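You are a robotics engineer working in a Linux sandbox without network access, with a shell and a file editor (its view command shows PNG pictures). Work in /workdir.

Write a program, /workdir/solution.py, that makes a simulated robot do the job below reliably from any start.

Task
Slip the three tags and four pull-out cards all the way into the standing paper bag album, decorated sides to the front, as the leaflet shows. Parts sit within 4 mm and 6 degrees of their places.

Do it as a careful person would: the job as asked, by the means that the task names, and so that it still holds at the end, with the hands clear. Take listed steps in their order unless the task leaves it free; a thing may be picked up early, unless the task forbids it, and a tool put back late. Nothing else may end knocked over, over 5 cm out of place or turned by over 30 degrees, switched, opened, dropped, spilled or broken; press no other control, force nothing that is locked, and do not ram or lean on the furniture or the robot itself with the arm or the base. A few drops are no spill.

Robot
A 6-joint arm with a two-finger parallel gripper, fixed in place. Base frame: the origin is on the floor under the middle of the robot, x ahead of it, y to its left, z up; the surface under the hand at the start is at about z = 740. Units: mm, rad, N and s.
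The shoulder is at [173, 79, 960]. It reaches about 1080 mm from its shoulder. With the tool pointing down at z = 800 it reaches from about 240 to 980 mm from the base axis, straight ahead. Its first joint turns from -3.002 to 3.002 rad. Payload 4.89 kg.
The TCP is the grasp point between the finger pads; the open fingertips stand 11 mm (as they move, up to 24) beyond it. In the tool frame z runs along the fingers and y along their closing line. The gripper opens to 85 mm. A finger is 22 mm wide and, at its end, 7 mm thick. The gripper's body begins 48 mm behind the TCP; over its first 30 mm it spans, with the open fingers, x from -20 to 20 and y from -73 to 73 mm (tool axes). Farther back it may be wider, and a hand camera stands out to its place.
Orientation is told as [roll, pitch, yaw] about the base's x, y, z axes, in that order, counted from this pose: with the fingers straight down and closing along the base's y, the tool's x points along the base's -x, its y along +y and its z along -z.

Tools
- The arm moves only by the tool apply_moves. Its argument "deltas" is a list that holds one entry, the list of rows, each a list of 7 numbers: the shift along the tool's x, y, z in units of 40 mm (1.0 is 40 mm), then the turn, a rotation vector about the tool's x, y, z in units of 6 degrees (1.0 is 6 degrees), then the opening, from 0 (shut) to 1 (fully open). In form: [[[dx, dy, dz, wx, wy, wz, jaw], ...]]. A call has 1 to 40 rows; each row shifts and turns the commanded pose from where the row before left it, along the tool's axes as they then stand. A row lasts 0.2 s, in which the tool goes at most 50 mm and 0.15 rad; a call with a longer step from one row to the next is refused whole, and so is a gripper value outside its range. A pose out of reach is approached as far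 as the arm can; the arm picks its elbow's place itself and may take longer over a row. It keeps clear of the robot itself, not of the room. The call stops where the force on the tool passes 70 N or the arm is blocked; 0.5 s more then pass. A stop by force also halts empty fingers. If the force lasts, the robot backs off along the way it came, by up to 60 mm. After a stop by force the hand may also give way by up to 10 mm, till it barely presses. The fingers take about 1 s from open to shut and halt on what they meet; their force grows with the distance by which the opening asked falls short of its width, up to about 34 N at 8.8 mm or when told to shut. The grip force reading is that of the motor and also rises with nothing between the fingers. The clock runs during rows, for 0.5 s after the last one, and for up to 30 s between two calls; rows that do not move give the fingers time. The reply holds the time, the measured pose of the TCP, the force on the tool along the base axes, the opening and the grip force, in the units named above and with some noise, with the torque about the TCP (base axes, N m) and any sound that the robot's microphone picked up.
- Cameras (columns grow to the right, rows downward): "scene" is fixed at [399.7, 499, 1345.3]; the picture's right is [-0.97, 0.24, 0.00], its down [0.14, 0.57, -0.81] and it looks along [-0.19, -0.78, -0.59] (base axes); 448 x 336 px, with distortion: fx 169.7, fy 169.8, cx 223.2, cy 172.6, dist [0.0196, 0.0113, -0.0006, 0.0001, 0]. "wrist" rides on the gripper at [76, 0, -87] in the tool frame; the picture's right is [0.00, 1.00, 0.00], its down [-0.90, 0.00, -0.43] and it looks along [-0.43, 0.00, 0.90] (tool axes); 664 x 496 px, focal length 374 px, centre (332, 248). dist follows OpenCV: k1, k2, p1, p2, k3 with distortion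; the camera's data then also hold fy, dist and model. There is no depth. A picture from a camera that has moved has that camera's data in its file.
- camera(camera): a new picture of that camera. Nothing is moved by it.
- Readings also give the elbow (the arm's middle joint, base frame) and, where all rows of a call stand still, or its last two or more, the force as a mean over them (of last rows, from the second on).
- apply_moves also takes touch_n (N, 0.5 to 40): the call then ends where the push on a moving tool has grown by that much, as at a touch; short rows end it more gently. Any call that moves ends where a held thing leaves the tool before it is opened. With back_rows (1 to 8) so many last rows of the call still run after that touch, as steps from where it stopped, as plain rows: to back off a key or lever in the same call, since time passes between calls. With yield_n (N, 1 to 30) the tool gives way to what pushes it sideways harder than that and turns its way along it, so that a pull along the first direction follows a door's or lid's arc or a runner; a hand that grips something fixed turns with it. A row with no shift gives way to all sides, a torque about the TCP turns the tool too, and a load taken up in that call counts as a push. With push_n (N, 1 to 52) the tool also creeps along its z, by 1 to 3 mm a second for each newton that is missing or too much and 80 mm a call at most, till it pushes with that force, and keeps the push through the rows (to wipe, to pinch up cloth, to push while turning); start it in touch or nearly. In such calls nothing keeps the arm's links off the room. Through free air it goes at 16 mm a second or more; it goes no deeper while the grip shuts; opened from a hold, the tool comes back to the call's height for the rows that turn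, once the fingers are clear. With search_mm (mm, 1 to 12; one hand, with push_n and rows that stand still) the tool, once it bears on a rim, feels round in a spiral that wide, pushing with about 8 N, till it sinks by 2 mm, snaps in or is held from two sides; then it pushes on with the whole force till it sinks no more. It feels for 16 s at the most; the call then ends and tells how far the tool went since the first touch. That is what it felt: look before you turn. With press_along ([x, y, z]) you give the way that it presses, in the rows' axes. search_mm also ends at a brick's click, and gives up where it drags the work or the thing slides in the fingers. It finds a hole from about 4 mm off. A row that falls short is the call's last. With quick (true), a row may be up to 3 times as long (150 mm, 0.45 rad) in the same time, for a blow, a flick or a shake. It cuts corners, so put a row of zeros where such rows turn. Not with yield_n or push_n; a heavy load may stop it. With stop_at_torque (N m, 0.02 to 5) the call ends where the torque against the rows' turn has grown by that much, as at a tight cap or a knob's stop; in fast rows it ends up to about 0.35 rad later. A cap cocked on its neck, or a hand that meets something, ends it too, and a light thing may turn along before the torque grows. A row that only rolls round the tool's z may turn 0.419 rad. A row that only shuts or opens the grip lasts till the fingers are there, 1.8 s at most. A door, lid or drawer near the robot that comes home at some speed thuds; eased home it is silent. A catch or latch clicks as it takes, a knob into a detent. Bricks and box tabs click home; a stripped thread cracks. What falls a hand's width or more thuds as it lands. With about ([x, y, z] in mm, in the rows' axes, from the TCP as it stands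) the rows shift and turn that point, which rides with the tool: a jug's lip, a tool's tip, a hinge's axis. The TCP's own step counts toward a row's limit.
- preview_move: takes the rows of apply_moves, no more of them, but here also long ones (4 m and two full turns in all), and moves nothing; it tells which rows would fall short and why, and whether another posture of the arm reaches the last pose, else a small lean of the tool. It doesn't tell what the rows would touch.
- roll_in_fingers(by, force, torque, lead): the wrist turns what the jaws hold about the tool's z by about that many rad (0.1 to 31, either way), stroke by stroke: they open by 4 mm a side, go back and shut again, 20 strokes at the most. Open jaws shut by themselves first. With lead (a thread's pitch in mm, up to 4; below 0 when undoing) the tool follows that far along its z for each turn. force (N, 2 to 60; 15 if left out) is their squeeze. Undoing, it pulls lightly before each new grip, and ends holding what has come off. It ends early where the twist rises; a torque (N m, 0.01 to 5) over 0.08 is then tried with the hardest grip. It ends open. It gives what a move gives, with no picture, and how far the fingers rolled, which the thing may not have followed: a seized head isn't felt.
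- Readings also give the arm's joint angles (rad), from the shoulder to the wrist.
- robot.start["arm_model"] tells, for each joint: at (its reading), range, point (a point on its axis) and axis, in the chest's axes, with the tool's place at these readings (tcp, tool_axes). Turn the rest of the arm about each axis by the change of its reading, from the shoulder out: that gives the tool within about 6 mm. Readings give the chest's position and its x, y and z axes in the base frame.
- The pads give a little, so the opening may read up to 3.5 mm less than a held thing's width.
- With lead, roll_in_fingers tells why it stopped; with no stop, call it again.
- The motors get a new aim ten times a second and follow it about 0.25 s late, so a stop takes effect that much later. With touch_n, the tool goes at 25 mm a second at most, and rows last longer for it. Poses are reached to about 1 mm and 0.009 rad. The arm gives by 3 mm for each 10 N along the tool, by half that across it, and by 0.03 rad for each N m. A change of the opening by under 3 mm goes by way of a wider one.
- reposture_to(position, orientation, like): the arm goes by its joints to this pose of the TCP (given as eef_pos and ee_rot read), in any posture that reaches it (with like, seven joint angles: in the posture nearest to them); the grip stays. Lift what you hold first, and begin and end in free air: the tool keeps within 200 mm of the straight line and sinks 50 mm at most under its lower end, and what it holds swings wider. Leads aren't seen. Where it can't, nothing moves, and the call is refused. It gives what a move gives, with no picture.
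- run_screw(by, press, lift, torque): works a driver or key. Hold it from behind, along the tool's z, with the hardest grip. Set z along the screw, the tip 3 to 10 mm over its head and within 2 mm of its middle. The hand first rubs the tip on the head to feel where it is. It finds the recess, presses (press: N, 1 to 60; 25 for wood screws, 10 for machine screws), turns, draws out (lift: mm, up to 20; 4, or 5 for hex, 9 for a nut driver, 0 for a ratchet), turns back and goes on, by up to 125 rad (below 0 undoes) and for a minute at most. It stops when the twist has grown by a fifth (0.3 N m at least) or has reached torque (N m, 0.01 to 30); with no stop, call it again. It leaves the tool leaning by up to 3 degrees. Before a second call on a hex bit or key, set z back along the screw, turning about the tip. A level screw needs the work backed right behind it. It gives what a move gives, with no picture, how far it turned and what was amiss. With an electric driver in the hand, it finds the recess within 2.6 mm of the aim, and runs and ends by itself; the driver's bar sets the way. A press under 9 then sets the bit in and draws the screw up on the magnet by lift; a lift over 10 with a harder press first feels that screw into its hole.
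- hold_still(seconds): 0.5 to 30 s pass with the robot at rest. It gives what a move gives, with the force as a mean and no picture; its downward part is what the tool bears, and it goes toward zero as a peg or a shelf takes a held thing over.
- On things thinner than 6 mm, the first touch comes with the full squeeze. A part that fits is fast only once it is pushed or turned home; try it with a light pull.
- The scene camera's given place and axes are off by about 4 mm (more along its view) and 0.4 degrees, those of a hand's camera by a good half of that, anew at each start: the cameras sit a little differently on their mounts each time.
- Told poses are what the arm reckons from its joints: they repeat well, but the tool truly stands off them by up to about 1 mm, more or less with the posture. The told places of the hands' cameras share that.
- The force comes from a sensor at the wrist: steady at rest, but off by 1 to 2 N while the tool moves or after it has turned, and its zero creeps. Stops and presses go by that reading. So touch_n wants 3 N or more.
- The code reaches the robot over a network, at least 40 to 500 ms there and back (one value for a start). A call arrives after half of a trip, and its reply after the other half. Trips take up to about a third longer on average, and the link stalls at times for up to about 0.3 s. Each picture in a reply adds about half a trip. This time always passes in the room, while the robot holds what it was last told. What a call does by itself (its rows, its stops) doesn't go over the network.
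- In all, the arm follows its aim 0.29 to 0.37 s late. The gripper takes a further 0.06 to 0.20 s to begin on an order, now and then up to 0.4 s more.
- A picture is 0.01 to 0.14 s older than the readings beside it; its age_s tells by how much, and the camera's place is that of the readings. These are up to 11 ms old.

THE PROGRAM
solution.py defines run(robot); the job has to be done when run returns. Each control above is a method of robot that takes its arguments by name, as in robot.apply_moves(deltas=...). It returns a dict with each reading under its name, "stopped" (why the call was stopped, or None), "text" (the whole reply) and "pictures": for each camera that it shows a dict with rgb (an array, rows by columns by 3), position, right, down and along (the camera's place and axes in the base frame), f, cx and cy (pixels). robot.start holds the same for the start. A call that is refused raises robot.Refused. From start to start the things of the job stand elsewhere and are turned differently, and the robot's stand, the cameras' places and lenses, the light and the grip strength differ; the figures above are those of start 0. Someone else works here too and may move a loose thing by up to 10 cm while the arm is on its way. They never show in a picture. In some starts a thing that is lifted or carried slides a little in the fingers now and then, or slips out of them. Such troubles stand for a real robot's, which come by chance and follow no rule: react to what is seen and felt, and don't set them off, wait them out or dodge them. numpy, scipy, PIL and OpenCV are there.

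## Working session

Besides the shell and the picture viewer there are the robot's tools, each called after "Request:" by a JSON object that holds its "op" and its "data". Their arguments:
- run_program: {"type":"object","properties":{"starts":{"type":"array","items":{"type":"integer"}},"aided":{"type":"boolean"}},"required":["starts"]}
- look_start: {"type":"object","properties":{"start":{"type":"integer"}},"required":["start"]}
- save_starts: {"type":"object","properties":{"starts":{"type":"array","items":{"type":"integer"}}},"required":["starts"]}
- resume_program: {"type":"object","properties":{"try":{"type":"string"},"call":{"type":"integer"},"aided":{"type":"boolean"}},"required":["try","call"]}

Start 0 reads:
time: 0.0
eef_pos: [390.1, -238.4, 1151.2]
ee_rot: [0.0, 0.0, 0.002]
force: [0.0, 0.0, 0.0]
wrist_torque: [0.0, 0.0, 0.0]
opening: 85.0
grip_force: 0.0
joint angles: [-0.962, -0.255, 0.0, 1.77, 1.515, 1.571, -0.962]
elbow: [5.1, 92.0, 1370.9]
chest position: [0.1, 0.2, 960.0]
chest axes: [[1.0, 0.0004, 0.0], [-0.0004, 1.0, 0.0], [0.0, 0.0, 1.0]]
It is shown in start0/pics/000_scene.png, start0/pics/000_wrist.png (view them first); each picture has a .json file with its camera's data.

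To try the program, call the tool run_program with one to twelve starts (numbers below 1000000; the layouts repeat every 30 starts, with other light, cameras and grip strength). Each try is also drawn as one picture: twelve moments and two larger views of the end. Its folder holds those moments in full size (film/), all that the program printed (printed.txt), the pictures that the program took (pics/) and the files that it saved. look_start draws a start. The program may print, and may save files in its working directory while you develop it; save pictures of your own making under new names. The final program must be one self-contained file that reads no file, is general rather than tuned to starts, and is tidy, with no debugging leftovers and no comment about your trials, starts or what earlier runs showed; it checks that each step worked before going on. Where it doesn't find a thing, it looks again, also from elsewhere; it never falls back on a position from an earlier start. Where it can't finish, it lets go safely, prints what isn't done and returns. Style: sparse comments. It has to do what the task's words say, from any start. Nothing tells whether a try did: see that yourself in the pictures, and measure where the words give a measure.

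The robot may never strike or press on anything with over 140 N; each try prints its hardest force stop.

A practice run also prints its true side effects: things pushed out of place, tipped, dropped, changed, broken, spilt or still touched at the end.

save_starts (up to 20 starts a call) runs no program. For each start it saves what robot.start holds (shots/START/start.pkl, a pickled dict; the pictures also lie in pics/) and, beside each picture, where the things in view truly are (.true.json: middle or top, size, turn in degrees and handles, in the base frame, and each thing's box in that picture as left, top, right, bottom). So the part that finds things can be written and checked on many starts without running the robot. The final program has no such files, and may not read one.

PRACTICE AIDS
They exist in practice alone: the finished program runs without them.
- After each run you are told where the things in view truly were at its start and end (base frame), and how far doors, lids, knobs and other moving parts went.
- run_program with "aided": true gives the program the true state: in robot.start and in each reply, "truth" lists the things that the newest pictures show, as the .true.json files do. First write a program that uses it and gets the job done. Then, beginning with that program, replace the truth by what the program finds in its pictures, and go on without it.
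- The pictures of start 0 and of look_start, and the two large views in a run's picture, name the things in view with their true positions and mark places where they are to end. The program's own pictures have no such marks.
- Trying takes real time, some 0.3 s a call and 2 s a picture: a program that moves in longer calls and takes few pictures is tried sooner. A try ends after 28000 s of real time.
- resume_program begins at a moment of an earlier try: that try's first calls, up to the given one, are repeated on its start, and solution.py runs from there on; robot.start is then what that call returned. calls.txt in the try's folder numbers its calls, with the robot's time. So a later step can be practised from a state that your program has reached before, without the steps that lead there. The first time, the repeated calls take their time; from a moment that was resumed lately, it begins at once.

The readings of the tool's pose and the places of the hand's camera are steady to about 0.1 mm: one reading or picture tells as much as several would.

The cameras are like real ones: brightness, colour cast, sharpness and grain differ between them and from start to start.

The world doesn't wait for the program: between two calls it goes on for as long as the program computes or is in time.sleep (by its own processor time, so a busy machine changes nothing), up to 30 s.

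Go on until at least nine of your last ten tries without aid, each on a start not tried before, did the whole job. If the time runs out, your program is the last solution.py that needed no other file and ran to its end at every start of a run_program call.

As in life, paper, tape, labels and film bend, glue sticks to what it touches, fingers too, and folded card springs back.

```bash
cd /workdir; ls -laR . | head -50; cat start0/pics/*.json; nproc; free -g; python3 -c "import cv2, scipy, numpy; print(cv2.__version__, scipy.__version__, numpy.__version__)"
```

```text
.:
total 16
drwxr-xr-x  4 agent agent 4096 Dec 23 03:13 .
drwxr-xr-x 22 root  root  4096 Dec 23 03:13 ..
drwxr-xr-x  2 agent agent 4096 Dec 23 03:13 pics
drwxr-xr-x  3 agent agent 4096 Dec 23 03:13 start0

./pics:
total 8
drwxr-xr-x 2 agent agent 4096 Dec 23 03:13 .
drwxr-xr-x 4 agent agent 4096 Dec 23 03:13 ..

./start0:
total 12
drwxr-xr-x 3 agent agent 4096 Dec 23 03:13 .
drwxr-xr-x 4 agent agent 4096 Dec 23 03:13 ..
drwxr-xr-x 2 agent agent 4096 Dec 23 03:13 pics

./start0/pics:
total 656
drwxr-xr-x 2 agent agent   4096 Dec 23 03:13 .
drwxr-xr-x 3 agent agent   4096 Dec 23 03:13 ..
-rw-r--r-- 1 agent agent    274 Jan  1  1970 000_scene.json
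-rw-r--r-- 1 agent agent 223757 Jan  1  1970 000_scene.png
-rw-r--r-- 1 agent agent    192 Jan  1  1970 000_wrist.json
-rw-r--r-- 1 agent agent 428798 Jan  1  1970 000_wrist.png
{"position": [399.7, 499.0, 1345.3], "right": [-0.9709, 0.2394, 0.0], "down": [0.1411, 0.5722, -0.8079], "along": [-0.1934, -0.7844, -0.5893], "f": 169.7, "cx": 223.2, "cy": 172.6, "fy": 169.8, "dist": [0.0196, 0.0113, -0.0006, 0.0001, 0], "model": "radial", "age_s": 0.108}{"position": [314.8, -238.4, 1238.5], "right": [-0.0031, 1.0, 0.0003], "down": [0.9023, 0.0027, 0.431], "along": [0.431, 0.0016, -0.9023], "f": 374.5, "cx": 332.0, "cy": 248.0, "age_s": 0.028}2
               total        used        free      shared  buff/cache   available
Mem:               3           0           3           0           0           3
Swap:              0           0           0
4.12.0 1.16.1 2.3.5
```

View /workdir/start0/pics/000_scene.png

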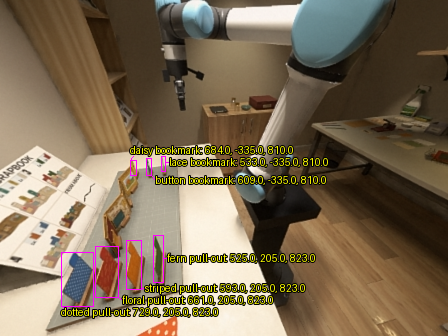

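View /workdir/start0/pics/000_wrist.png

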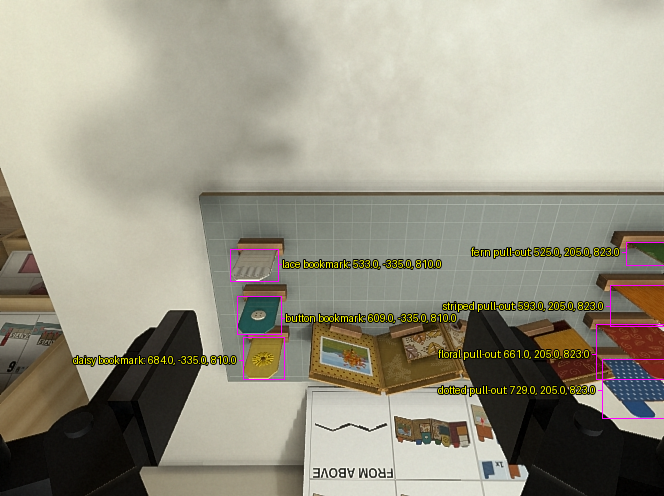

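Request:
{"op": "save_starts", "data": {"starts": [0,1,2,3,4,5,6,7,8,9,10,11,12,13,14,15,16,17,18,19]}}

```text
shots/0: start.pkl, pics/000_scene.true.json, pics/000_wrist.true.json
shots/1: start.pkl, pics/000_scene.true.json, pics/000_wrist.true.json
shots/2: start.pkl, pics/000_scene.true.json, pics/000_wrist.true.json
shots/3: start.pkl, pics/000_scene.true.json, pics/000_wrist.true.json
shots/4: start.pkl, pics/000_scene.true.json, pics/000_wrist.true.json
shots/5: start.pkl, pics/000_scene.true.json, pics/000_wrist.true.json
shots/6: start.pkl, pics/000_scene.true.json, pics/000_wrist.true.json
shots/7: start.pkl, pics/000_scene.true.json, pics/000_wrist.true.json
shots/8: start.pkl, pics/000_scene.true.json, pics/000_wrist.true.json
shots/9: start.pkl, pics/000_scene.true.json, pics/000_wrist.true.json
shots/10: start.pkl, pics/000_scene.true.json, pics/000_wrist.true.json
shots/11: start.pkl, pics/000_scene.true.json, pics/000_wrist.true.json
shots/12: start.pkl, pics/000_scene.true.json, pics/000_wrist.true.json
shots/13: start.pkl, pics/000_scene.true.json, pics/000_wrist.true.json
shots/14: start.pkl, pics/000_scene.true.json, pics/000_wrist.true.json
shots/15: start.pkl, pics/000_scene.true.json, pics/000_wrist.true.json
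shots/16: start.pkl, pics/000_scene.true.json, pics/000_wrist.true.json
shots/17: start.pkl, pics/000_scene.true.json, pics/000_wrist.true.json
shots/18: start.pkl, pics/000_scene.true.json, pics/000_wrist.true.json
shots/19: start.pkl, pics/000_scene.true.json, pics/000_wrist.true.json
```

Request:
{"op": "look_start", "data": {"start": 1}}

```text
time: 0.0
eef_pos: [523.6, 197.9, 1087.8]
ee_rot: [-0.002, -0.002, 0.0]
force: [0.0, 0.0, 0.0]
wrist_torque: [0.0, 0.0, 0.0]
opening: 85.1
grip_force: 0.1
joint angles: [0.136, -0.005, 0.0, 1.717, 1.712, 1.573, 0.136]
elbow: [56.9, 7.1, 1385.2]
chest position: [0.1, -0.1, 959.9]
chest axes: [[1.0, 0.0, 0.0], [0.0, 1.0, 0.0], [0.0, 0.0, 1.0]]
pictures: runs/002_start1/pics/000_scene.png, runs/002_start1/pics/000_wrist.png
```

```bash
cd /workdir; ls -R shots/0; cat shots/0/pics/000_scene.true.json; echo; cat shots/0/pics/000_wrist.true.json; python3 -c "
import pickle
d=pickle.load(open('shots/0/start.pkl','rb'))
for k,v in d.items():
    if k!='pictures': print(k,v)
for k,v in d['pictures'].items(): print(k,{a:b for a,b in v.items() if a!='rgb'})
"; pip list 2>/dev/null; which gcc g++ cc
```

```text
shots/0:
pics
start.pkl

shots/0/pics:
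000_scene.json
000_scene.png
000_scene.true.json
000_wrist.json
000_wrist.png
000_wrist.true.json
{"time_s": 0.0, "things": [{"name": "floral pull-out", "centre": [661.0, 205.0, 823.0], "size": [87.0, 130.0, 2.0], "yaw": -90.0, "tilt": 90, "foot_top_z": [758.0, 888.0], "box": [95, 246, 118, 297]}, {"name": "fern pull-out", "centre": [525.0, 205.0, 823.0], "size": [87.0, 130.0, 2.0], "yaw": -90.0, "tilt": 90, "foot_top_z": [758.0, 888.0], "box": [153, 235, 163, 282]}, {"name": "dotted pull-out", "centre": [729.0, 205.0, 823.0], "size": [87.0, 130.0, 2.0], "yaw": -90.0, "tilt": 90, "foot_top_z": [758.0, 888.0], "box": [61, 252, 93, 306]}, {"name": "striped pull-out", "centre": [593.0, 205.0, 823.0], "size": [87.0, 130.0, 2.0], "yaw": -90.0, "tilt": 90, "foot_top_z": [758.0, 888.0], "box": [126, 240, 141, 289]}, {"name": "lace bookmark", "centre": [533.0, -335.0, 810.0], "size": [47.0, 104.0, 4.0], "yaw": -90.0, "tilt": 91, "foot_top_z": [758.0, 862.0], "box": [161, 156, 165, 171]}, {"name": "daisy bookmark", "centre": [684.0, -335.0, 810.0], "size": [47.0, 104.0, 3.0], "yaw": -90.0, "tilt": 91, "foot_top_z": [758.0, 862.0], "box": [130, 160, 136, 175]}, {"name": "button bookmark", "centre": [609.0, -335.0, 810.0], "size": [47.0, 104.0, 4.0], "yaw": -90.0, "tilt": 90, "foot_top_z": [758.0, 862.0], "box": [146, 158, 151, 175]}]}
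{"time_s": 0.0, "things": [{"name": "floral pull-out", "centre": [661.0, 205.0, 823.0], "size": [87.0, 130.0, 2.0], "yaw": -90.0, "tilt": 90, "foot_top_z": [758.0, 888.0], "box": [596, 324, 664, 379]}, {"name": "fern pull-out", "centre": [525.0, 205.0, 823.0], "size": [87.0, 130.0, 2.0], "yaw": -90.0, "tilt": 90, "foot_top_z": [758.0, 888.0], "box": [626, 242, 664, 265]}, {"name": "dotted pull-out", "centre": [729.0, 205.0, 823.0], "size": [87.0, 130.0, 2.0], "yaw": -90.0, "tilt": 90, "foot_top_z": [758.0, 888.0], "box": [602, 359, 664, 418]}, {"name": "striped pull-out", "centre": [593.0, 205.0, 823.0], "size": [87.0, 130.0, 2.0], "yaw": -90.0, "tilt": 90, "foot_top_z": [758.0, 888.0], "box": [610, 285, 664, 326]}, {"name": "lace bookmark", "centre": [533.0, -335.0, 810.0], "size": [47.0, 104.0, 4.0], "yaw": -90.0, "tilt": 91, "foot_top_z": [758.0, 862.0], "box": [230, 249, 278, 281]}, {"name": "daisy bookmark", "centre": [684.0, -335.0, 810.0], "size": [47.0, 104.0, 3.0], "yaw": -90.0, "tilt": 91, "foot_top_z": [758.0, 862.0], "box": [243, 337, 284, 379]}, {"name": "button bookmark", "centre": [609.0, -335.0, 810.0], "size": [47.0, 104.0, 4.0], "yaw": -90.0, "tilt": 90, "foot_top_z": [758.0, 862.0], "box": [237, 296, 281, 334]}]}stopped None
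text time: 0.0
eef_pos: [390.1, -238.4, 1151.2]
ee_rot: [0.0, 0.0, 0.002]
force: [0.0, 0.0, 0.0]
wrist_torque: [0.0, 0.0, 0.0]
opening: 85.0
grip_force: 0.0
joint angles: [-0.962, -0.255, 0.0, 1.77, 1.515, 1.571, -0.962]
elbow: [5.1, 92.0, 1370.9]
chest position: [0.1, 0.2, 960.0]
chest axes: [[1.0, 0.0004, 0.0], [-0.0004, 1.0, 0.0], [0.0, 0.0, 1.0]]
time 0.0
eef_pos [390.1, -238.4, 1151.2]
ee_rot [0.0, 0.0, 0.002]
force [0.0, 0.0, 0.0]
wrist_torque [0.0, 0.0, 0.0]
opening 85.0
grip_force 0.0
joint angles [-0.962, -0.255, 0.0, 1.77, 1.515, 1.571, -0.962]
elbow [5.1, 92.0, 1370.9]
chest position [0.1, 0.2, 960.0]
chest axes [[1.0, 0.0004, 0.0], [-0.0004, 1.0, 0.0], [0.0, 0.0, 1.0]]
arm_model {'at': [-0.96098, -0.25412, 0.0, 1.76889, 1.51495, 1.57097, -0.96168], 'range': [[-2.96706, 2.96706], [-1.65806, 1.95477], [0.0, 0.0], [0.03491, 2.86234], [-1.15192, 4.76475], [-2.96706, 2.96706], [-3.05433, 3.05433]], 'point': [[60.0, 0.0, 0.0], [173.1, 79.0, 0.0], [173.1, 79.0, 0.0], [4.6, 91.6, 411.4], [228.7, -229.3, 433.3], [332.8, -156.5, 433.3], [390.1, -238.5, 333.3]], 'axis': [[0.0, 0.0, 1.0], [0.8198, 0.5727, 0.0], [0.0, 0.0, 0.0], [0.8198, 0.5727, 0.0], [-0.8198, -0.5727, 0.0], [-0.5727, 0.8198, -0.0001], [-0.0001, -0.0002, -1.0]], 'slides': [False, False, False, False, False, False, False], 'tcp': [390.1, -238.5, 191.2], 'tool_axes': [[-1.0, -0.0006, 0.0001], [-0.0006, 1.0, -0.0002], [-0.0001, -0.0002, -1.0]]}
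scene {'position': array([ 399.7,  499. , 1345.3]), 'right': array([-0.9709,  0.2394,  0.    ]), 'down': array([ 0.1411,  0.5722, -0.8079]), 'along': array([-0.1934, -0.7844, -0.5893]), 'f': 169.7, 'cx': 223.2, 'cy': 172.6, 'fy': 169.8, 'dist': array([ 0.0196,  0.0113, -0.0006,  0.0001,  0.    ]), 'model': 'radial', 'age_s': 0.108}
wrist {'position': array([ 314.8, -238.4, 1238.5]), 'right': array([-3.1e-03,  1.0e+00,  3.0e-04]), 'down': array([0.9023, 0.0027, 0.431 ]), 'along': array([ 0.431 ,  0.0016, -0.9023]), 'f': 374.5, 'cx': 332.0, 'cy': 248.0, 'age_s': 0.028}which: no gcc in (/usr/local/sbin:/usr/local/bin:/usr/sbin:/usr/bin:/sbin:/bin)
which: no g++ in (/usr/local/sbin:/usr/local/bin:/usr/sbin:/usr/bin:/sbin:/bin)
which: no cc in (/usr/local/sbin:/usr/local/bin:/usr/sbin:/usr/bin:/sbin:/bin)
```

View /workdir/runs/002_start1/pics/000_scene.png

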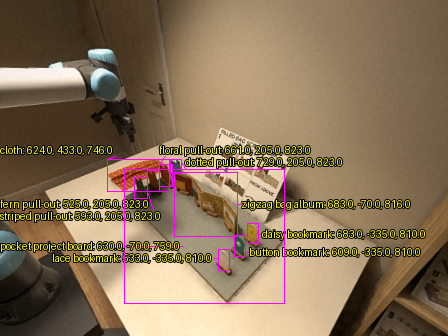

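View /workdir/runs/002_start1/pics/000_wrist.png

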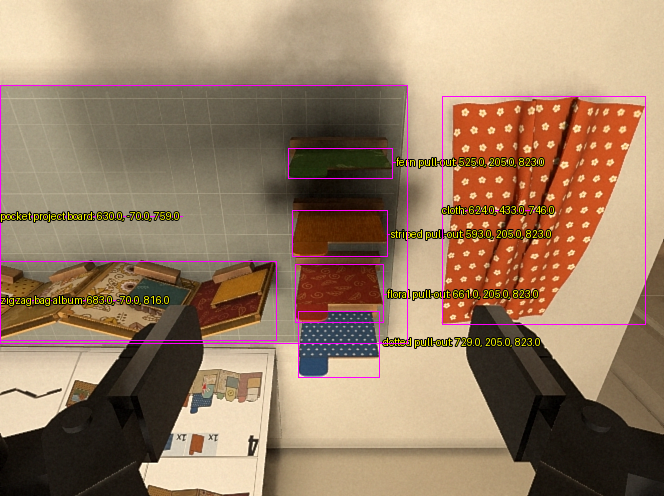

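Request:
{"op": "save_starts", "data": {"starts": [20,21,22,23,24,25,26,27,28,29,30,31,32,33]}}

```text
shots/20: start.pkl, pics/000_scene.true.json, pics/000_wrist.true.json
shots/21: start.pkl, pics/000_scene.true.json, pics/000_wrist.true.json
shots/22: start.pkl, pics/000_scene.true.json, pics/000_wrist.true.json
shots/23: start.pkl, pics/000_scene.true.json, pics/000_wrist.true.json
shots/24: start.pkl, pics/000_scene.true.json, pics/000_wrist.true.json
shots/25: start.pkl, pics/000_scene.true.json, pics/000_wrist.true.json
shots/26: start.pkl, pics/000_scene.true.json, pics/000_wrist.true.json
shots/27: start.pkl, pics/000_scene.true.json, pics/000_wrist.true.json
shots/28: start.pkl, pics/000_scene.true.json, pics/000_wrist.true.json
shots/29: start.pkl, pics/000_scene.true.json, pics/000_wrist.true.json
shots/30: start.pkl, pics/000_scene.true.json, pics/000_wrist.true.json
shots/31: start.pkl, pics/000_scene.true.json, pics/000_wrist.true.json
shots/32: start.pkl, pics/000_scene.true.json, pics/000_wrist.true.json
shots/33: start.pkl, pics/000_scene.true.json, pics/000_wrist.true.json
```

```bash
cd /workdir; python3 -c "
import json,pickle
for s in range(34):
    T={}
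    for c in ['scene','wrist']:
        for t in json.load(open(f'shots/{s}/pics/000_{c}.true.json'))['things']: T[t['name']]=t
    d=pickle.load(open(f'shots/{s}/start.pkl','rb'))
    print('==',s,d['eef_pos'],d['ee_rot'],d['chest position'],d['pictures']['scene']['position'],d['pictures']['scene']['f'],d['pictures']['scene']['rgb'].shape,d['pictures']['wrist']['f'],d['pictures']['wrist']['rgb'].shape, 'dist' in d['pictures']['wrist'])
    if s<7:
      for n in sorted(T):
        t=T[n];print('   ',n,{k:v for k,v in t.items() if k not in('name','box')})
"
```

```text
== 0 [390.1, -238.4, 1151.2] [0.0, 0.0, 0.002] [0.1, 0.2, 960.0] [ 399.7  499.  1345.3] 169.7 (336, 448, 3) 374.5 (496, 664, 3) False
    button bookmark {'centre': [609.0, -335.0, 810.0], 'size': [47.0, 104.0, 4.0], 'yaw': -90.0, 'tilt': 90, 'foot_top_z': [758.0, 862.0]}
    daisy bookmark {'centre': [684.0, -335.0, 810.0], 'size': [47.0, 104.0, 3.0], 'yaw': -90.0, 'tilt': 91, 'foot_top_z': [758.0, 862.0]}
    dotted pull-out {'centre': [729.0, 205.0, 823.0], 'size': [87.0, 130.0, 2.0], 'yaw': -90.0, 'tilt': 90, 'foot_top_z': [758.0, 888.0]}
    fern pull-out {'centre': [525.0, 205.0, 823.0], 'size': [87.0, 130.0, 2.0], 'yaw': -90.0, 'tilt': 90, 'foot_top_z': [758.0, 888.0]}
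    floral pull-out {'centre': [661.0, 205.0, 823.0], 'size': [87.0, 130.0, 2.0], 'yaw': -90.0, 'tilt': 90, 'foot_top_z': [758.0, 888.0]}
    lace bookmark {'centre': [533.0, -335.0, 810.0], 'size': [47.0, 104.0, 4.0], 'yaw': -90.0, 'tilt': 91, 'foot_top_z': [758.0, 862.0]}
    striped pull-out {'centre': [593.0, 205.0, 823.0], 'size': [87.0, 130.0, 2.0], 'yaw': -90.0, 'tilt': 90, 'foot_top_z': [758.0, 888.0]}
== 1 [523.6, 197.9, 1087.8] [-0.002, -0.002, 0.0] [0.1, -0.1, 959.9] [ 220.8 -649.3 1505.3] 227.0 (336, 448, 3) 374.5 (496, 664, 3) False
    button bookmark {'centre': [609.0, -335.0, 810.0], 'size': [47.0, 104.0, 4.0], 'yaw': -90.0, 'tilt': 90, 'foot_top_z': [758.0, 862.0]}
    cloth {'centre': [624.0, 433.0, 746.0], 'corners': [[486.0, 535.0, 743.0], [485.0, 328.0, 745.0], [775.0, 353.0, 741.0], [762.0, 491.0, 741.0]], 'top_z': 771.0, 'own_corners': [[486.0, 535.0, 743.0], [485.0, 328.0, 745.0], [775.0, 353.0, 741.0], [762.0, 491.0, 741.0]], 'lies_open': 0.59}
    daisy bookmark {'centre': [683.0, -335.0, 810.0], 'size': [47.0, 104.0, 3.0], 'yaw': -90.0, 'tilt': 91, 'foot_top_z': [758.0, 862.0]}
    dotted pull-out {'centre': [729.0, 205.0, 823.0], 'size': [87.0, 130.0, 2.0], 'yaw': -90.0, 'tilt': 90, 'foot_top_z': [758.0, 888.0]}
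    fern pull-out {'centre': [525.0, 205.0, 823.0], 'size': [87.0, 130.0, 2.0], 'yaw': -90.0, 'tilt': 90, 'foot_top_z': [758.0, 888.0]}
    floral pull-out {'centre': [661.0, 205.0, 823.0], 'size': [87.0, 130.0, 2.0], 'yaw': -90.0, 'tilt': 90, 'foot_top_z': [758.0, 888.0]}
    lace bookmark {'centre': [533.0, -335.0, 810.0], 'size': [47.0, 104.0, 4.0], 'yaw': -90.0, 'tilt': 91, 'foot_top_z': [758.0, 862.0]}
    pocket project board {'centre': [630.0, -70.0, 759.0], 'size': [690.0, 330.0, 38.0], 'yaw': -90.0, 'tilt': 0, 'foot_top_z': [740.0, 778.0]}
    striped pull-out {'centre': [593.0, 205.0, 823.0], 'size': [87.0, 130.0, 2.0], 'yaw': -90.0, 'tilt': 90, 'foot_top_z': [758.0, 888.0]}
    zigzag bag album {'centre': [683.0, -70.0, 816.0], 'size': [396.0, 42.0, 116.0], 'yaw': -90.0, 'tilt': 0, 'foot_top_z': [758.0, 874.0]}
== 2 [462.4, -269.2, 1102.8] [0.0, 0.002, 0.003] [-0.0, 0.0, 960.0] [ 400.5  499.3 1505.2] 218.2 (336, 448, 3) 374.5 (496, 664, 3) False
    button bookmark {'centre': [659.0, -385.0, 810.0], 'size': [47.0, 104.0, 4.0], 'yaw': -90.0, 'tilt': 90, 'foot_top_z': [758.0, 862.0]}
    daisy bookmark {'centre': [734.0, -385.0, 810.0], 'size': [47.0, 104.0, 3.0], 'yaw': -90.0, 'tilt': 91, 'foot_top_z': [758.0, 862.0]}
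    dotted pull-out {'centre': [779.0, 155.0, 823.0], 'size': [87.0, 130.0, 2.0], 'yaw': -90.0, 'tilt': 90, 'foot_top_z': [758.0, 888.0]}
    fern pull-out {'centre': [575.0, 155.0, 823.0], 'size': [87.0, 130.0, 2.0], 'yaw': -90.0, 'tilt': 90, 'foot_top_z': [758.0, 888.0]}
    floral pull-out {'centre': [711.0, 155.0, 823.0], 'size': [87.0, 130.0, 2.0], 'yaw': -90.0, 'tilt': 90, 'foot_top_z': [758.0, 888.0]}
    lace bookmark {'centre': [583.0, -385.0, 810.0], 'size': [47.0, 104.0, 4.0], 'yaw': -90.0, 'tilt': 91, 'foot_top_z': [758.0, 862.0]}
    pocket project board {'centre': [680.0, -120.0, 759.0], 'size': [690.0, 330.0, 38.0], 'yaw': -90.0, 'tilt': 0, 'foot_top_z': [740.0, 778.0]}
    striped pull-out {'centre': [643.0, 155.0, 823.0], 'size': [87.0, 130.0, 2.0], 'yaw': -90.0, 'tilt': 90, 'foot_top_z': [758.0, 888.0]}
    zigzag bag album {'centre': [733.0, -120.0, 816.0], 'size': [396.0, 42.0, 116.0], 'yaw': -90.0, 'tilt': 0, 'foot_top_z': [758.0, 874.0]}
== 3 [570.2, -188.1, 1085.8] [0.0, 0.0, 0.002] [-0.0, 0.1, 960.0] [ 220.8 -649.5 1345.2] 188.1 (336, 448, 3) 374.5 (496, 664, 3) False
    album pocket leaflet {'centre': [913.0, -101.0, 873.0], 'size': [420.0, 193.0, 265.0], 'yaw': -89.0, 'tilt': 0, 'foot_top_z': [740.0, 1005.0]}
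    button bookmark {'centre': [609.0, -335.0, 810.0], 'size': [47.0, 104.0, 4.0], 'yaw': -90.0, 'tilt': 90, 'foot_top_z': [758.0, 862.0]}
    daisy bookmark {'centre': [684.0, -335.0, 810.0], 'size': [47.0, 104.0, 3.0], 'yaw': -90.0, 'tilt': 91, 'foot_top_z': [758.0, 862.0]}
    dotted pull-out {'centre': [729.0, 205.0, 823.0], 'size': [87.0, 130.0, 2.0], 'yaw': -90.0, 'tilt': 90, 'foot_top_z': [758.0, 888.0]}
    fern pull-out {'centre': [525.0, 205.0, 823.0], 'size': [87.0, 130.0, 2.0], 'yaw': -90.0, 'tilt': 90, 'foot_top_z': [758.0, 888.0]}
    floral pull-out {'centre': [661.0, 205.0, 823.0], 'size': [87.0, 130.0, 2.0], 'yaw': -90.0, 'tilt': 90, 'foot_top_z': [758.0, 888.0]}
    lace bookmark {'centre': [533.0, -335.0, 810.0], 'size': [47.0, 104.0, 4.0], 'yaw': -90.0, 'tilt': 91, 'foot_top_z': [758.0, 862.0]}
    pocket project board {'centre': [630.0, -70.0, 759.0], 'size': [690.0, 330.0, 38.0], 'yaw': -90.0, 'tilt': 0, 'foot_top_z': [740.0, 778.0]}
    striped pull-out {'centre': [593.0, 205.0, 823.0], 'size': [87.0, 130.0, 2.0], 'yaw': -90.0, 'tilt': 90, 'foot_top_z': [758.0, 888.0]}
    zigzag bag album {'centre': [683.0, -70.0, 816.0], 'size': [396.0, 42.0, 116.0], 'yaw': -90.0, 'tilt': 0, 'foot_top_z': [758.0, 874.0]}
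== 4 [406.8, -440.8, 1145.8] [-0.002, -0.002, 0.0] [-0.0, 0.0, 960.1] [ 400.   499.1 1345.3] 172.4 (336, 448, 3) 374.5 (496, 664, 3) False
    button bookmark {'centre': [709.0, -385.0, 810.0], 'size': [47.0, 104.0, 4.0], 'yaw': -90.0, 'tilt': 90, 'foot_top_z': [758.0, 862.0]}
    daisy bookmark {'centre': [784.0, -385.0, 810.0], 'size': [47.0, 104.0, 3.0], 'yaw': -90.0, 'tilt': 91, 'foot_top_z': [758.0, 862.0]}
    dotted pull-out {'centre': [829.0, 155.0, 823.0], 'size': [87.0, 130.0, 2.0], 'yaw': -90.0, 'tilt': 90, 'foot_top_z': [758.0, 888.0]}
    fern pull-out {'centre': [625.0, 155.0, 823.0], 'size': [87.0, 130.0, 2.0], 'yaw': -90.0, 'tilt': 90, 'foot_top_z': [758.0, 888.0]}
    floral pull-out {'centre': [761.0, 155.0, 823.0], 'size': [87.0, 130.0, 2.0], 'yaw': -90.0, 'tilt': 90, 'foot_top_z': [758.0, 888.0]}
    lace bookmark {'centre': [633.0, -385.0, 810.0], 'size': [47.0, 104.0, 4.0], 'yaw': -90.0, 'tilt': 91, 'foot_top_z': [758.0, 862.0]}
    striped pull-out {'centre': [693.0, 155.0, 823.0], 'size': [87.0, 130.0, 2.0], 'yaw': -90.0, 'tilt': 90, 'foot_top_z': [758.0, 888.0]}
== 5 [393.3, -192.8, 1109.4] [-0.002, 0.003, 0.0] [-0.2, -0.0, 960.0] [ 399.8  649.  1345.4] 196.1 (336, 448, 3) 374.5 (496, 664, 3) False
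    button bookmark {'centre': [609.0, -335.0, 810.0], 'size': [47.0, 104.0, 4.0], 'yaw': -90.0, 'tilt': 90, 'foot_top_z': [758.0, 862.0]}
    daisy bookmark {'centre': [684.0, -335.0, 810.0], 'size': [47.0, 104.0, 3.0], 'yaw': -90.0, 'tilt': 91, 'foot_top_z': [758.0, 862.0]}
    dotted pull-out {'centre': [729.0, 205.0, 823.0], 'size': [87.0, 130.0, 2.0], 'yaw': -90.0, 'tilt': 90, 'foot_top_z': [758.0, 888.0]}
    fern pull-out {'centre': [525.0, 205.0, 823.0], 'size': [87.0, 130.0, 2.0], 'yaw': -90.0, 'tilt': 90, 'foot_top_z': [758.0, 888.0]}
    floral pull-out {'centre': [661.0, 205.0, 823.0], 'size': [87.0, 130.0, 2.0], 'yaw': -90.0, 'tilt': 90, 'foot_top_z': [758.0, 888.0]}
    lace bookmark {'centre': [533.0, -335.0, 810.0], 'size': [47.0, 104.0, 4.0], 'yaw': -90.0, 'tilt': 91, 'foot_top_z': [758.0, 862.0]}
    pocket project board {'centre': [630.0, -70.0, 759.0], 'size': [690.0, 330.0, 38.0], 'yaw': -90.0, 'tilt': 0, 'foot_top_z': [740.0, 778.0]}
    striped pull-out {'centre': [593.0, 205.0, 823.0], 'size': [87.0, 130.0, 2.0], 'yaw': -90.0, 'tilt': 90, 'foot_top_z': [758.0, 888.0]}
    zigzag bag album {'centre': [683.0, -70.0, 816.0], 'size': [396.0, 42.0, 116.0], 'yaw': -90.0, 'tilt': 0, 'foot_top_z': [758.0, 874.0]}
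== 6 [452.9, -385.5, 1112.0] [-0.002, 0.0, 0.002] [-0.0, -0.0, 960.1] [ 400.1  649.  1345.4] 186.0 (336, 448, 3) 374.5 (496, 664, 3) False
    button bookmark {'centre': [609.0, -335.0, 810.0], 'size': [47.0, 104.0, 4.0], 'yaw': -90.0, 'tilt': 90, 'foot_top_z': [758.0, 862.0]}
    daisy bookmark {'centre': [684.0, -335.0, 810.0], 'size': [47.0, 104.0, 3.0], 'yaw': -90.0, 'tilt': 91, 'foot_top_z': [758.0, 862.0]}
    dotted pull-out {'centre': [729.0, 205.0, 823.0], 'size': [87.0, 130.0, 2.0], 'yaw': -90.0, 'tilt': 90, 'foot_top_z': [758.0, 888.0]}
    fern pull-out {'centre': [525.0, 205.0, 823.0], 'size': [87.0, 130.0, 2.0], 'yaw': -90.0, 'tilt': 90, 'foot_top_z': [758.0, 888.0]}
    floral pull-out {'centre': [661.0, 205.0, 823.0], 'size': [87.0, 130.0, 2.0], 'yaw': -90.0, 'tilt': 90, 'foot_top_z': [758.0, 888.0]}
    lace bookmark {'centre': [533.0, -335.0, 810.0], 'size': [47.0, 104.0, 4.0], 'yaw': -90.0, 'tilt': 91, 'foot_top_z': [758.0, 862.0]}
    striped pull-out {'centre': [593.0, 205.0, 823.0], 'size': [87.0, 130.0, 2.0], 'yaw': -90.0, 'tilt': 90, 'foot_top_z': [758.0, 888.0]}
== 7 [502.2, -248.2, 1150.3] [0.0, 0.0, 0.004] [-0.1, -0.1, 959.9] [ 400.5  648.9 1345.7] 169.7 (336, 448, 3) 374.5 (496, 664, 3) False
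== 8 [533.7, 43.6, 1125.3] [0.0, -0.002, 0.0] [-0.0, -0.2, 960.1] [ 400.6  649.3 1345.3] 186.9 (336, 448, 3) 374.5 (496, 664, 3) False
== 9 [463.1, -177.2, 1127.4] [-0.002, 0.0, 0.002] [-0.0, 0.0, 960.1] [ 220.7  649.2 1505.3] 233.6 (336, 448, 3) 374.5 (496, 664, 3) False
== 10 [433.4, -196.5, 1099.0] [-0.002, 0.0, 0.002] [0.0, 0.0, 960.0] [ 399.9  648.9 1345.4] 235.3 (336, 448, 3) 374.5 (496, 664, 3) False
== 11 [573.5, -111.0, 1109.0] [0.0, 0.0, 0.0] [0.1, -0.1, 960.1] [ 400.4  499.1 1345.2] 195.2 (336, 448, 3) 374.5 (496, 664, 3) False
== 12 [467.1, -295.9, 1140.5] [0.0, 0.0, 0.002] [0.0, 0.0, 959.9] [ 400.7  649.2 1345.4] 215.2 (336, 448, 3) 374.5 (496, 664, 3) False
== 13 [448.0, -141.3, 1102.2] [-0.002, 0.0, 0.0] [0.1, -0.0, 960.0] [ 400.3  649.1 1345.2] 174.8 (336, 448, 3) 374.5 (496, 664, 3) False
== 14 [492.8, 330.2, 1110.6] [0.0, -0.002, 0.0] [-0.1, -0.1, 960.1] [ 220.3 -649.  1505.2] 190.0 (336, 448, 3) 374.5 (496, 664, 3) False
== 15 [416.0, -249.7, 1064.8] [0.0, 0.0, 0.0] [-0.2, 0.1, 959.9] [ 400.7  499.3 1345.2] 172.0 (336, 448, 3) 374.5 (496, 664, 3) False
== 16 [558.6, 41.5, 1044.5] [0.0, -0.002, -0.002] [0.2, -0.1, 959.9] [ 399.8 -649.2 1345.2] 183.8 (336, 448, 3) 374.5 (496, 664, 3) False
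== 17 [553.2, 89.7, 1073.8] [0.0, -0.002, 0.002] [0.1, 0.0, 959.9] [ 221.  -498.8 1504.1] 187.1 (336, 448, 3) 374.5 (496, 664, 3) False
== 18 [526.7, 304.7, 1066.5] [0.0, -0.002, 0.002] [0.1, -0.0, 960.0] [ 220.7 -649.2 1505.3] 184.5 (336, 448, 3) 374.5 (496, 664, 3) False
== 19 [492.4, 370.3, 1061.5] [0.0, 0.0, 0.0] [-0.2, -0.0, 959.9] [ 220.3 -649.  1505.3] 190.7 (336, 448, 3) 374.5 (496, 664, 3) False
== 20 [459.2, -235.9, 1103.2] [-0.002, 0.002, 0.002] [0.0, 0.1, 960.0] [ 400.8  649.3 1345.3] 177.1 (336, 448, 3) 374.5 (496, 664, 3) False
== 21 [488.6, -184.7, 1105.9] [0.0, 0.0, 0.001] [0.1, 0.1, 959.9] [ 400.6  649.2 1345.3] 178.3 (336, 448, 3) 374.5 (496, 664, 3) False
== 22 [469.4, -403.0, 1086.8] [0.002, 0.0, 0.0] [0.1, -0.0, 960.0] [ 400.6  649.1 1345.4] 180.5 (336, 448, 3) 374.5 (496, 664, 3) False
== 23 [403.3, -457.2, 1058.7] [0.0, 0.0, 0.002] [0.1, 0.2, 960.1] [ 400.1  499.  1345.3] 184.1 (336, 448, 3) 374.5 (496, 664, 3) False
== 24 [542.1, -222.8, 1121.5] [0.0, 0.0, 0.002] [-0.0, 0.0, 959.8] [ 399.9  499.2 1505.2] 233.0 (336, 448, 3) 374.5 (496, 664, 3) False
== 25 [579.9, -167.9, 1086.0] [0.0, 0.0, 0.0] [-0.2, -0.1, 960.0] [ 400.5  499.2 1345.3] 233.2 (336, 448, 3) 374.5 (496, 664, 3) False
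== 26 [461.1, 232.2, 1057.2] [0.0, 0.0, 0.0] [0.0, -0.1, 960.0] [ 220.2 -649.  1345.3] 188.1 (336, 448, 3) 374.5 (496, 664, 3) False
== 27 [549.6, -200.2, 1116.6] [0.0, 0.0, 0.0] [0.1, -0.0, 960.1] [ 400.9  499.5 1345.3] 164.8 (336, 448, 3) 374.5 (496, 664, 3) False
== 28 [563.3, -316.5, 1081.1] [-0.002, 0.0, 0.002] [0.1, 0.0, 960.0] [ 400.1  649.2 1505.1] 171.3 (336, 448, 3) 374.5 (496, 664, 3) False
== 29 [574.9, -11.2, 1046.4] [0.0, 0.0, 0.0] [-0.1, 0.1, 960.1] [ 400.3  499.1 1345.2] 199.5 (336, 448, 3) 374.5 (496, 664, 3) False
== 30 [608.4, 149.9, 1053.3] [0.0, 0.0, 0.0] [-0.0, -0.0, 960.0] [ 400.5  499.4 1505.1] 226.2 (336, 448, 3) 374.5 (496, 664, 3) False
== 31 [628.9, -25.8, 1085.4] [0.0, 0.002, 0.0] [-0.1, -0.0, 960.0] [ 400.   499.1 1345.1] 180.0 (336, 448, 3) 374.5 (496, 664, 3) False
== 32 [333.2, -448.1, 1151.9] [0.0, 0.0, 0.0] [-0.2, 0.0, 960.0] [ 400.  -499.1 1345.2] 165.8 (336, 448, 3) 374.5 (496, 664, 3) False
== 33 [551.3, -187.3, 1093.9] [0.0, 0.002, 0.002] [0.0, -0.1, 960.0] [ 400.6  649.2 1345.4] 214.6 (336, 448, 3) 374.5 (496, 664, 3) False
```

```bash
cd /workdir; python3 -c "
import json,pickle
for s in range(34):
    T={}
    for c in ['scene','wrist']:
        for t in json.load(open(f'shots/{s}/pics/000_{c}.true.json'))['things']: T[t['name']]=t
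    o=''
    for n in sorted(T):
        t=T[n]; o+=f\" {n[:4]}({t['centre'][0]:.0f},{t['centre'][1]:.0f},{t.get('yaw',0):.0f})\"
    print(s,o, T['lace bookmark']['centre'][2] if 'lace bookmark' in T else '')
"
python3 -c "
from PIL import Image
W=Image.new('RGB',(664*3,496*3))
for i,s in enumerate([3,8,11,16,17,25,29,30,31]):
    W.paste(Image.open(f'/workdir/shots/{s}/pics/000_wrist.png').rotate(180),(664*(i%3),496*(i//3)))
W.save('/tmp/m.png')"
```

```text
0  butt(609,-335,-90) dais(684,-335,-90) dott(729,205,-90) fern(525,205,-90) flor(661,205,-90) lace(533,-335,-90) stri(593,205,-90) 810.0
1  butt(609,-335,-90) clot(624,433,0) dais(683,-335,-90) dott(729,205,-90) fern(525,205,-90) flor(661,205,-90) lace(533,-335,-90) pock(630,-70,-90) stri(593,205,-90) zigz(683,-70,-90) 810.0
2  butt(659,-385,-90) dais(734,-385,-90) dott(779,155,-90) fern(575,155,-90) flor(711,155,-90) lace(583,-385,-90) pock(680,-120,-90) stri(643,155,-90) zigz(733,-120,-90) 810.0
3  albu(913,-101,-89) butt(609,-335,-90) dais(684,-335,-90) dott(729,205,-90) fern(525,205,-90) flor(661,205,-90) lace(533,-335,-90) pock(630,-70,-90) stri(593,205,-90) zigz(683,-70,-90) 810.0
4  butt(709,-385,-90) dais(784,-385,-90) dott(829,155,-90) fern(625,155,-90) flor(761,155,-90) lace(633,-385,-90) stri(693,155,-90) 810.0
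5  butt(609,-335,-90) dais(684,-335,-90) dott(729,205,-90) fern(525,205,-90) flor(661,205,-90) lace(533,-335,-90) pock(630,-70,-90) stri(593,205,-90) zigz(683,-70,-90) 810.0
6  butt(609,-335,-90) dais(684,-335,-90) dott(729,205,-90) fern(525,205,-90) flor(661,205,-90) lace(533,-335,-90) stri(593,205,-90) 810.0
7  butt(659,-385,-90) dais(733,-385,-90) dott(779,155,-90) fern(575,155,-90) flor(711,155,-90) lace(583,-385,-90) stri(643,155,-90) zigz(733,-120,-90) 810.0
8  butt(609,-385,-90) dais(684,-385,-90) dott(729,155,-90) fern(525,155,-90) flor(661,155,-90) lace(533,-385,-90) pock(630,-120,-90) stri(593,155,-90) zigz(683,-120,-90) 810.0
9  butt(609,-335,-90) dais(684,-335,-90) dott(729,205,-90) fern(525,205,-90) flor(661,205,-90) lace(533,-335,-90) pock(630,-70,-90) stri(593,205,-90) zigz(683,-70,-90) 810.0
10  butt(609,-335,-90) dais(684,-335,-90) dott(729,205,-90) fern(525,205,-90) flor(661,205,-90) lace(533,-335,-90) pock(630,-70,-90) stri(593,205,-90) zigz(683,-70,-90) 810.0
11  butt(659,-285,-90) dais(734,-285,-90) dott(779,255,-90) fern(575,255,-90) flor(711,255,-90) lace(583,-285,-90) pock(680,-20,-90) stri(643,255,-90) zigz(733,-20,-90) 810.0
12  butt(609,-335,-90) dais(684,-335,-90) dott(729,205,-90) fern(525,205,-90) flor(661,205,-90) lace(533,-335,-90) stri(593,205,-90) 810.0
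13  butt(609,-335,-90) dais(684,-335,-90) dott(729,205,-90) fern(525,205,-90) flor(661,205,-90) lace(533,-335,-90) pock(630,-70,-90) stri(593,205,-90) zigz(683,-70,-90) 810.0
14  butt(609,-335,-90) clot(624,433,0) dais(683,-335,-90) dott(729,205,-90) fern(525,205,-90) flor(661,205,-90) lace(533,-335,-90) stri(593,205,-90) 810.0
15  butt(659,-335,-90) dais(733,-335,-90) dott(779,205,-90) fern(575,205,-90) flor(711,205,-90) lace(583,-335,-90) stri(643,205,-90) zigz(733,-70,-90) 810.0
16  butt(609,-385,-90) dais(683,-385,-90) dott(729,155,-90) fern(525,155,-90) flor(661,155,-90) lace(533,-385,-90) pock(630,-120,-90) stri(593,155,-90) zigz(683,-120,-90) 810.0
17  butt(609,-335,-90) dais(684,-335,-90) dott(729,205,-90) fern(525,205,-90) flor(661,205,-90) lace(533,-335,-90) pock(630,-70,-90) stri(593,205,-90) zigz(683,-70,-90) 810.0
18  butt(609,-435,-90) clot(624,333,0) dais(683,-435,-90) dott(729,105,-90) fern(525,105,-90) flor(661,105,-90) lace(533,-435,-90) stri(593,105,-90) 810.0
19  butt(609,-335,-90) clot(624,433,0) dais(683,-335,-90) dott(729,205,-90) fern(525,205,-90) flor(661,205,-90) lace(533,-335,-90) stri(593,205,-90) 810.0
20  butt(609,-335,-90) dais(684,-335,-90) dott(729,205,-90) fern(525,205,-90) flor(661,205,-90) lace(533,-335,-90) pock(630,-70,-90) stri(593,205,-90) zigz(683,-70,-90) 810.0
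21  butt(659,-385,-90) dais(734,-385,-90) dott(779,155,-90) fern(575,155,-90) flor(711,155,-90) lace(583,-385,-90) pock(680,-120,-90) stri(643,155,-90) zigz(733,-120,-90) 810.0
22  butt(709,-385,-90) dais(784,-385,-90) dott(829,155,-90) fern(625,155,-90) flor(761,155,-90) lace(633,-385,-90) stri(693,155,-90) 810.0
23  butt(609,-335,-90) dais(684,-335,-90) dott(729,205,-90) fern(525,205,-90) flor(661,205,-90) lace(533,-335,-90) stri(593,205,-90) 810.0
24  butt(659,-335,-90) dais(734,-335,-90) dott(779,205,-90) fern(575,205,-90) flor(711,205,-90) lace(583,-335,-90) pock(680,-70,-90) stri(643,205,-90) zigz(733,-70,-90) 810.0
25  albu(909,-91,-91) butt(609,-335,-90) dais(684,-335,-90) dott(729,205,-90) fern(525,205,-90) flor(661,205,-90) lace(533,-335,-90) pock(630,-70,-90) stri(593,205,-90) zigz(683,-70,-90) 810.0
26  butt(709,-235,-90) dais(783,-235,-90) dott(829,305,-90) fern(625,305,-90) flor(761,305,-90) lace(633,-235,-90) stri(693,305,-90) zigz(783,30,-90) 810.0
27  butt(609,-235,-90) dais(684,-235,-90) dott(729,305,-90) fern(525,305,-90) flor(661,305,-90) lace(533,-235,-90) pock(630,30,-90) stri(593,305,-90) zigz(683,30,-90) 810.0
28  butt(609,-385,-90) dais(684,-385,-90) dott(729,155,-90) fern(525,155,-90) flor(661,155,-90) lace(533,-385,-90) pock(630,-120,-90) stri(593,155,-90) zigz(683,-120,-90) 810.0
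29  albu(910,-23,-90) butt(609,-335,-90) dais(683,-335,-90) dott(729,205,-90) fern(525,205,-90) flor(661,205,-90) lace(533,-335,-90) pock(630,-70,-90) stri(593,205,-90) zigz(683,-70,-90) 810.0
30  albu(920,-72,-91) butt(609,-335,-90) clot(624,433,0) dais(683,-335,-90) dott(729,205,-90) fern(525,205,-90) flor(661,205,-90) lace(533,-335,-90) pock(630,-70,-90) stri(593,205,-90) zigz(683,-70,-90) 810.0
31  albu(910,-96,-91) butt(609,-335,-90) dais(683,-335,-90) dott(729,205,-90) fern(525,205,-90) flor(661,205,-90) lace(533,-335,-90) pock(630,-70,-90) stri(593,205,-90) zigz(683,-70,-90) 810.0
32  butt(659,-385,-90) dais(734,-385,-90) dott(779,155,-90) fern(575,155,-90) flor(711,155,-90) lace(583,-385,-90) stri(643,155,-90) 810.0
33  butt(609,-335,-90) dais(684,-335,-90) dott(729,205,-90) fern(525,205,-90) flor(661,205,-90) lace(533,-335,-90) pock(630,-70,-90) stri(593,205,-90) zigz(683,-70,-90) 810.0
```

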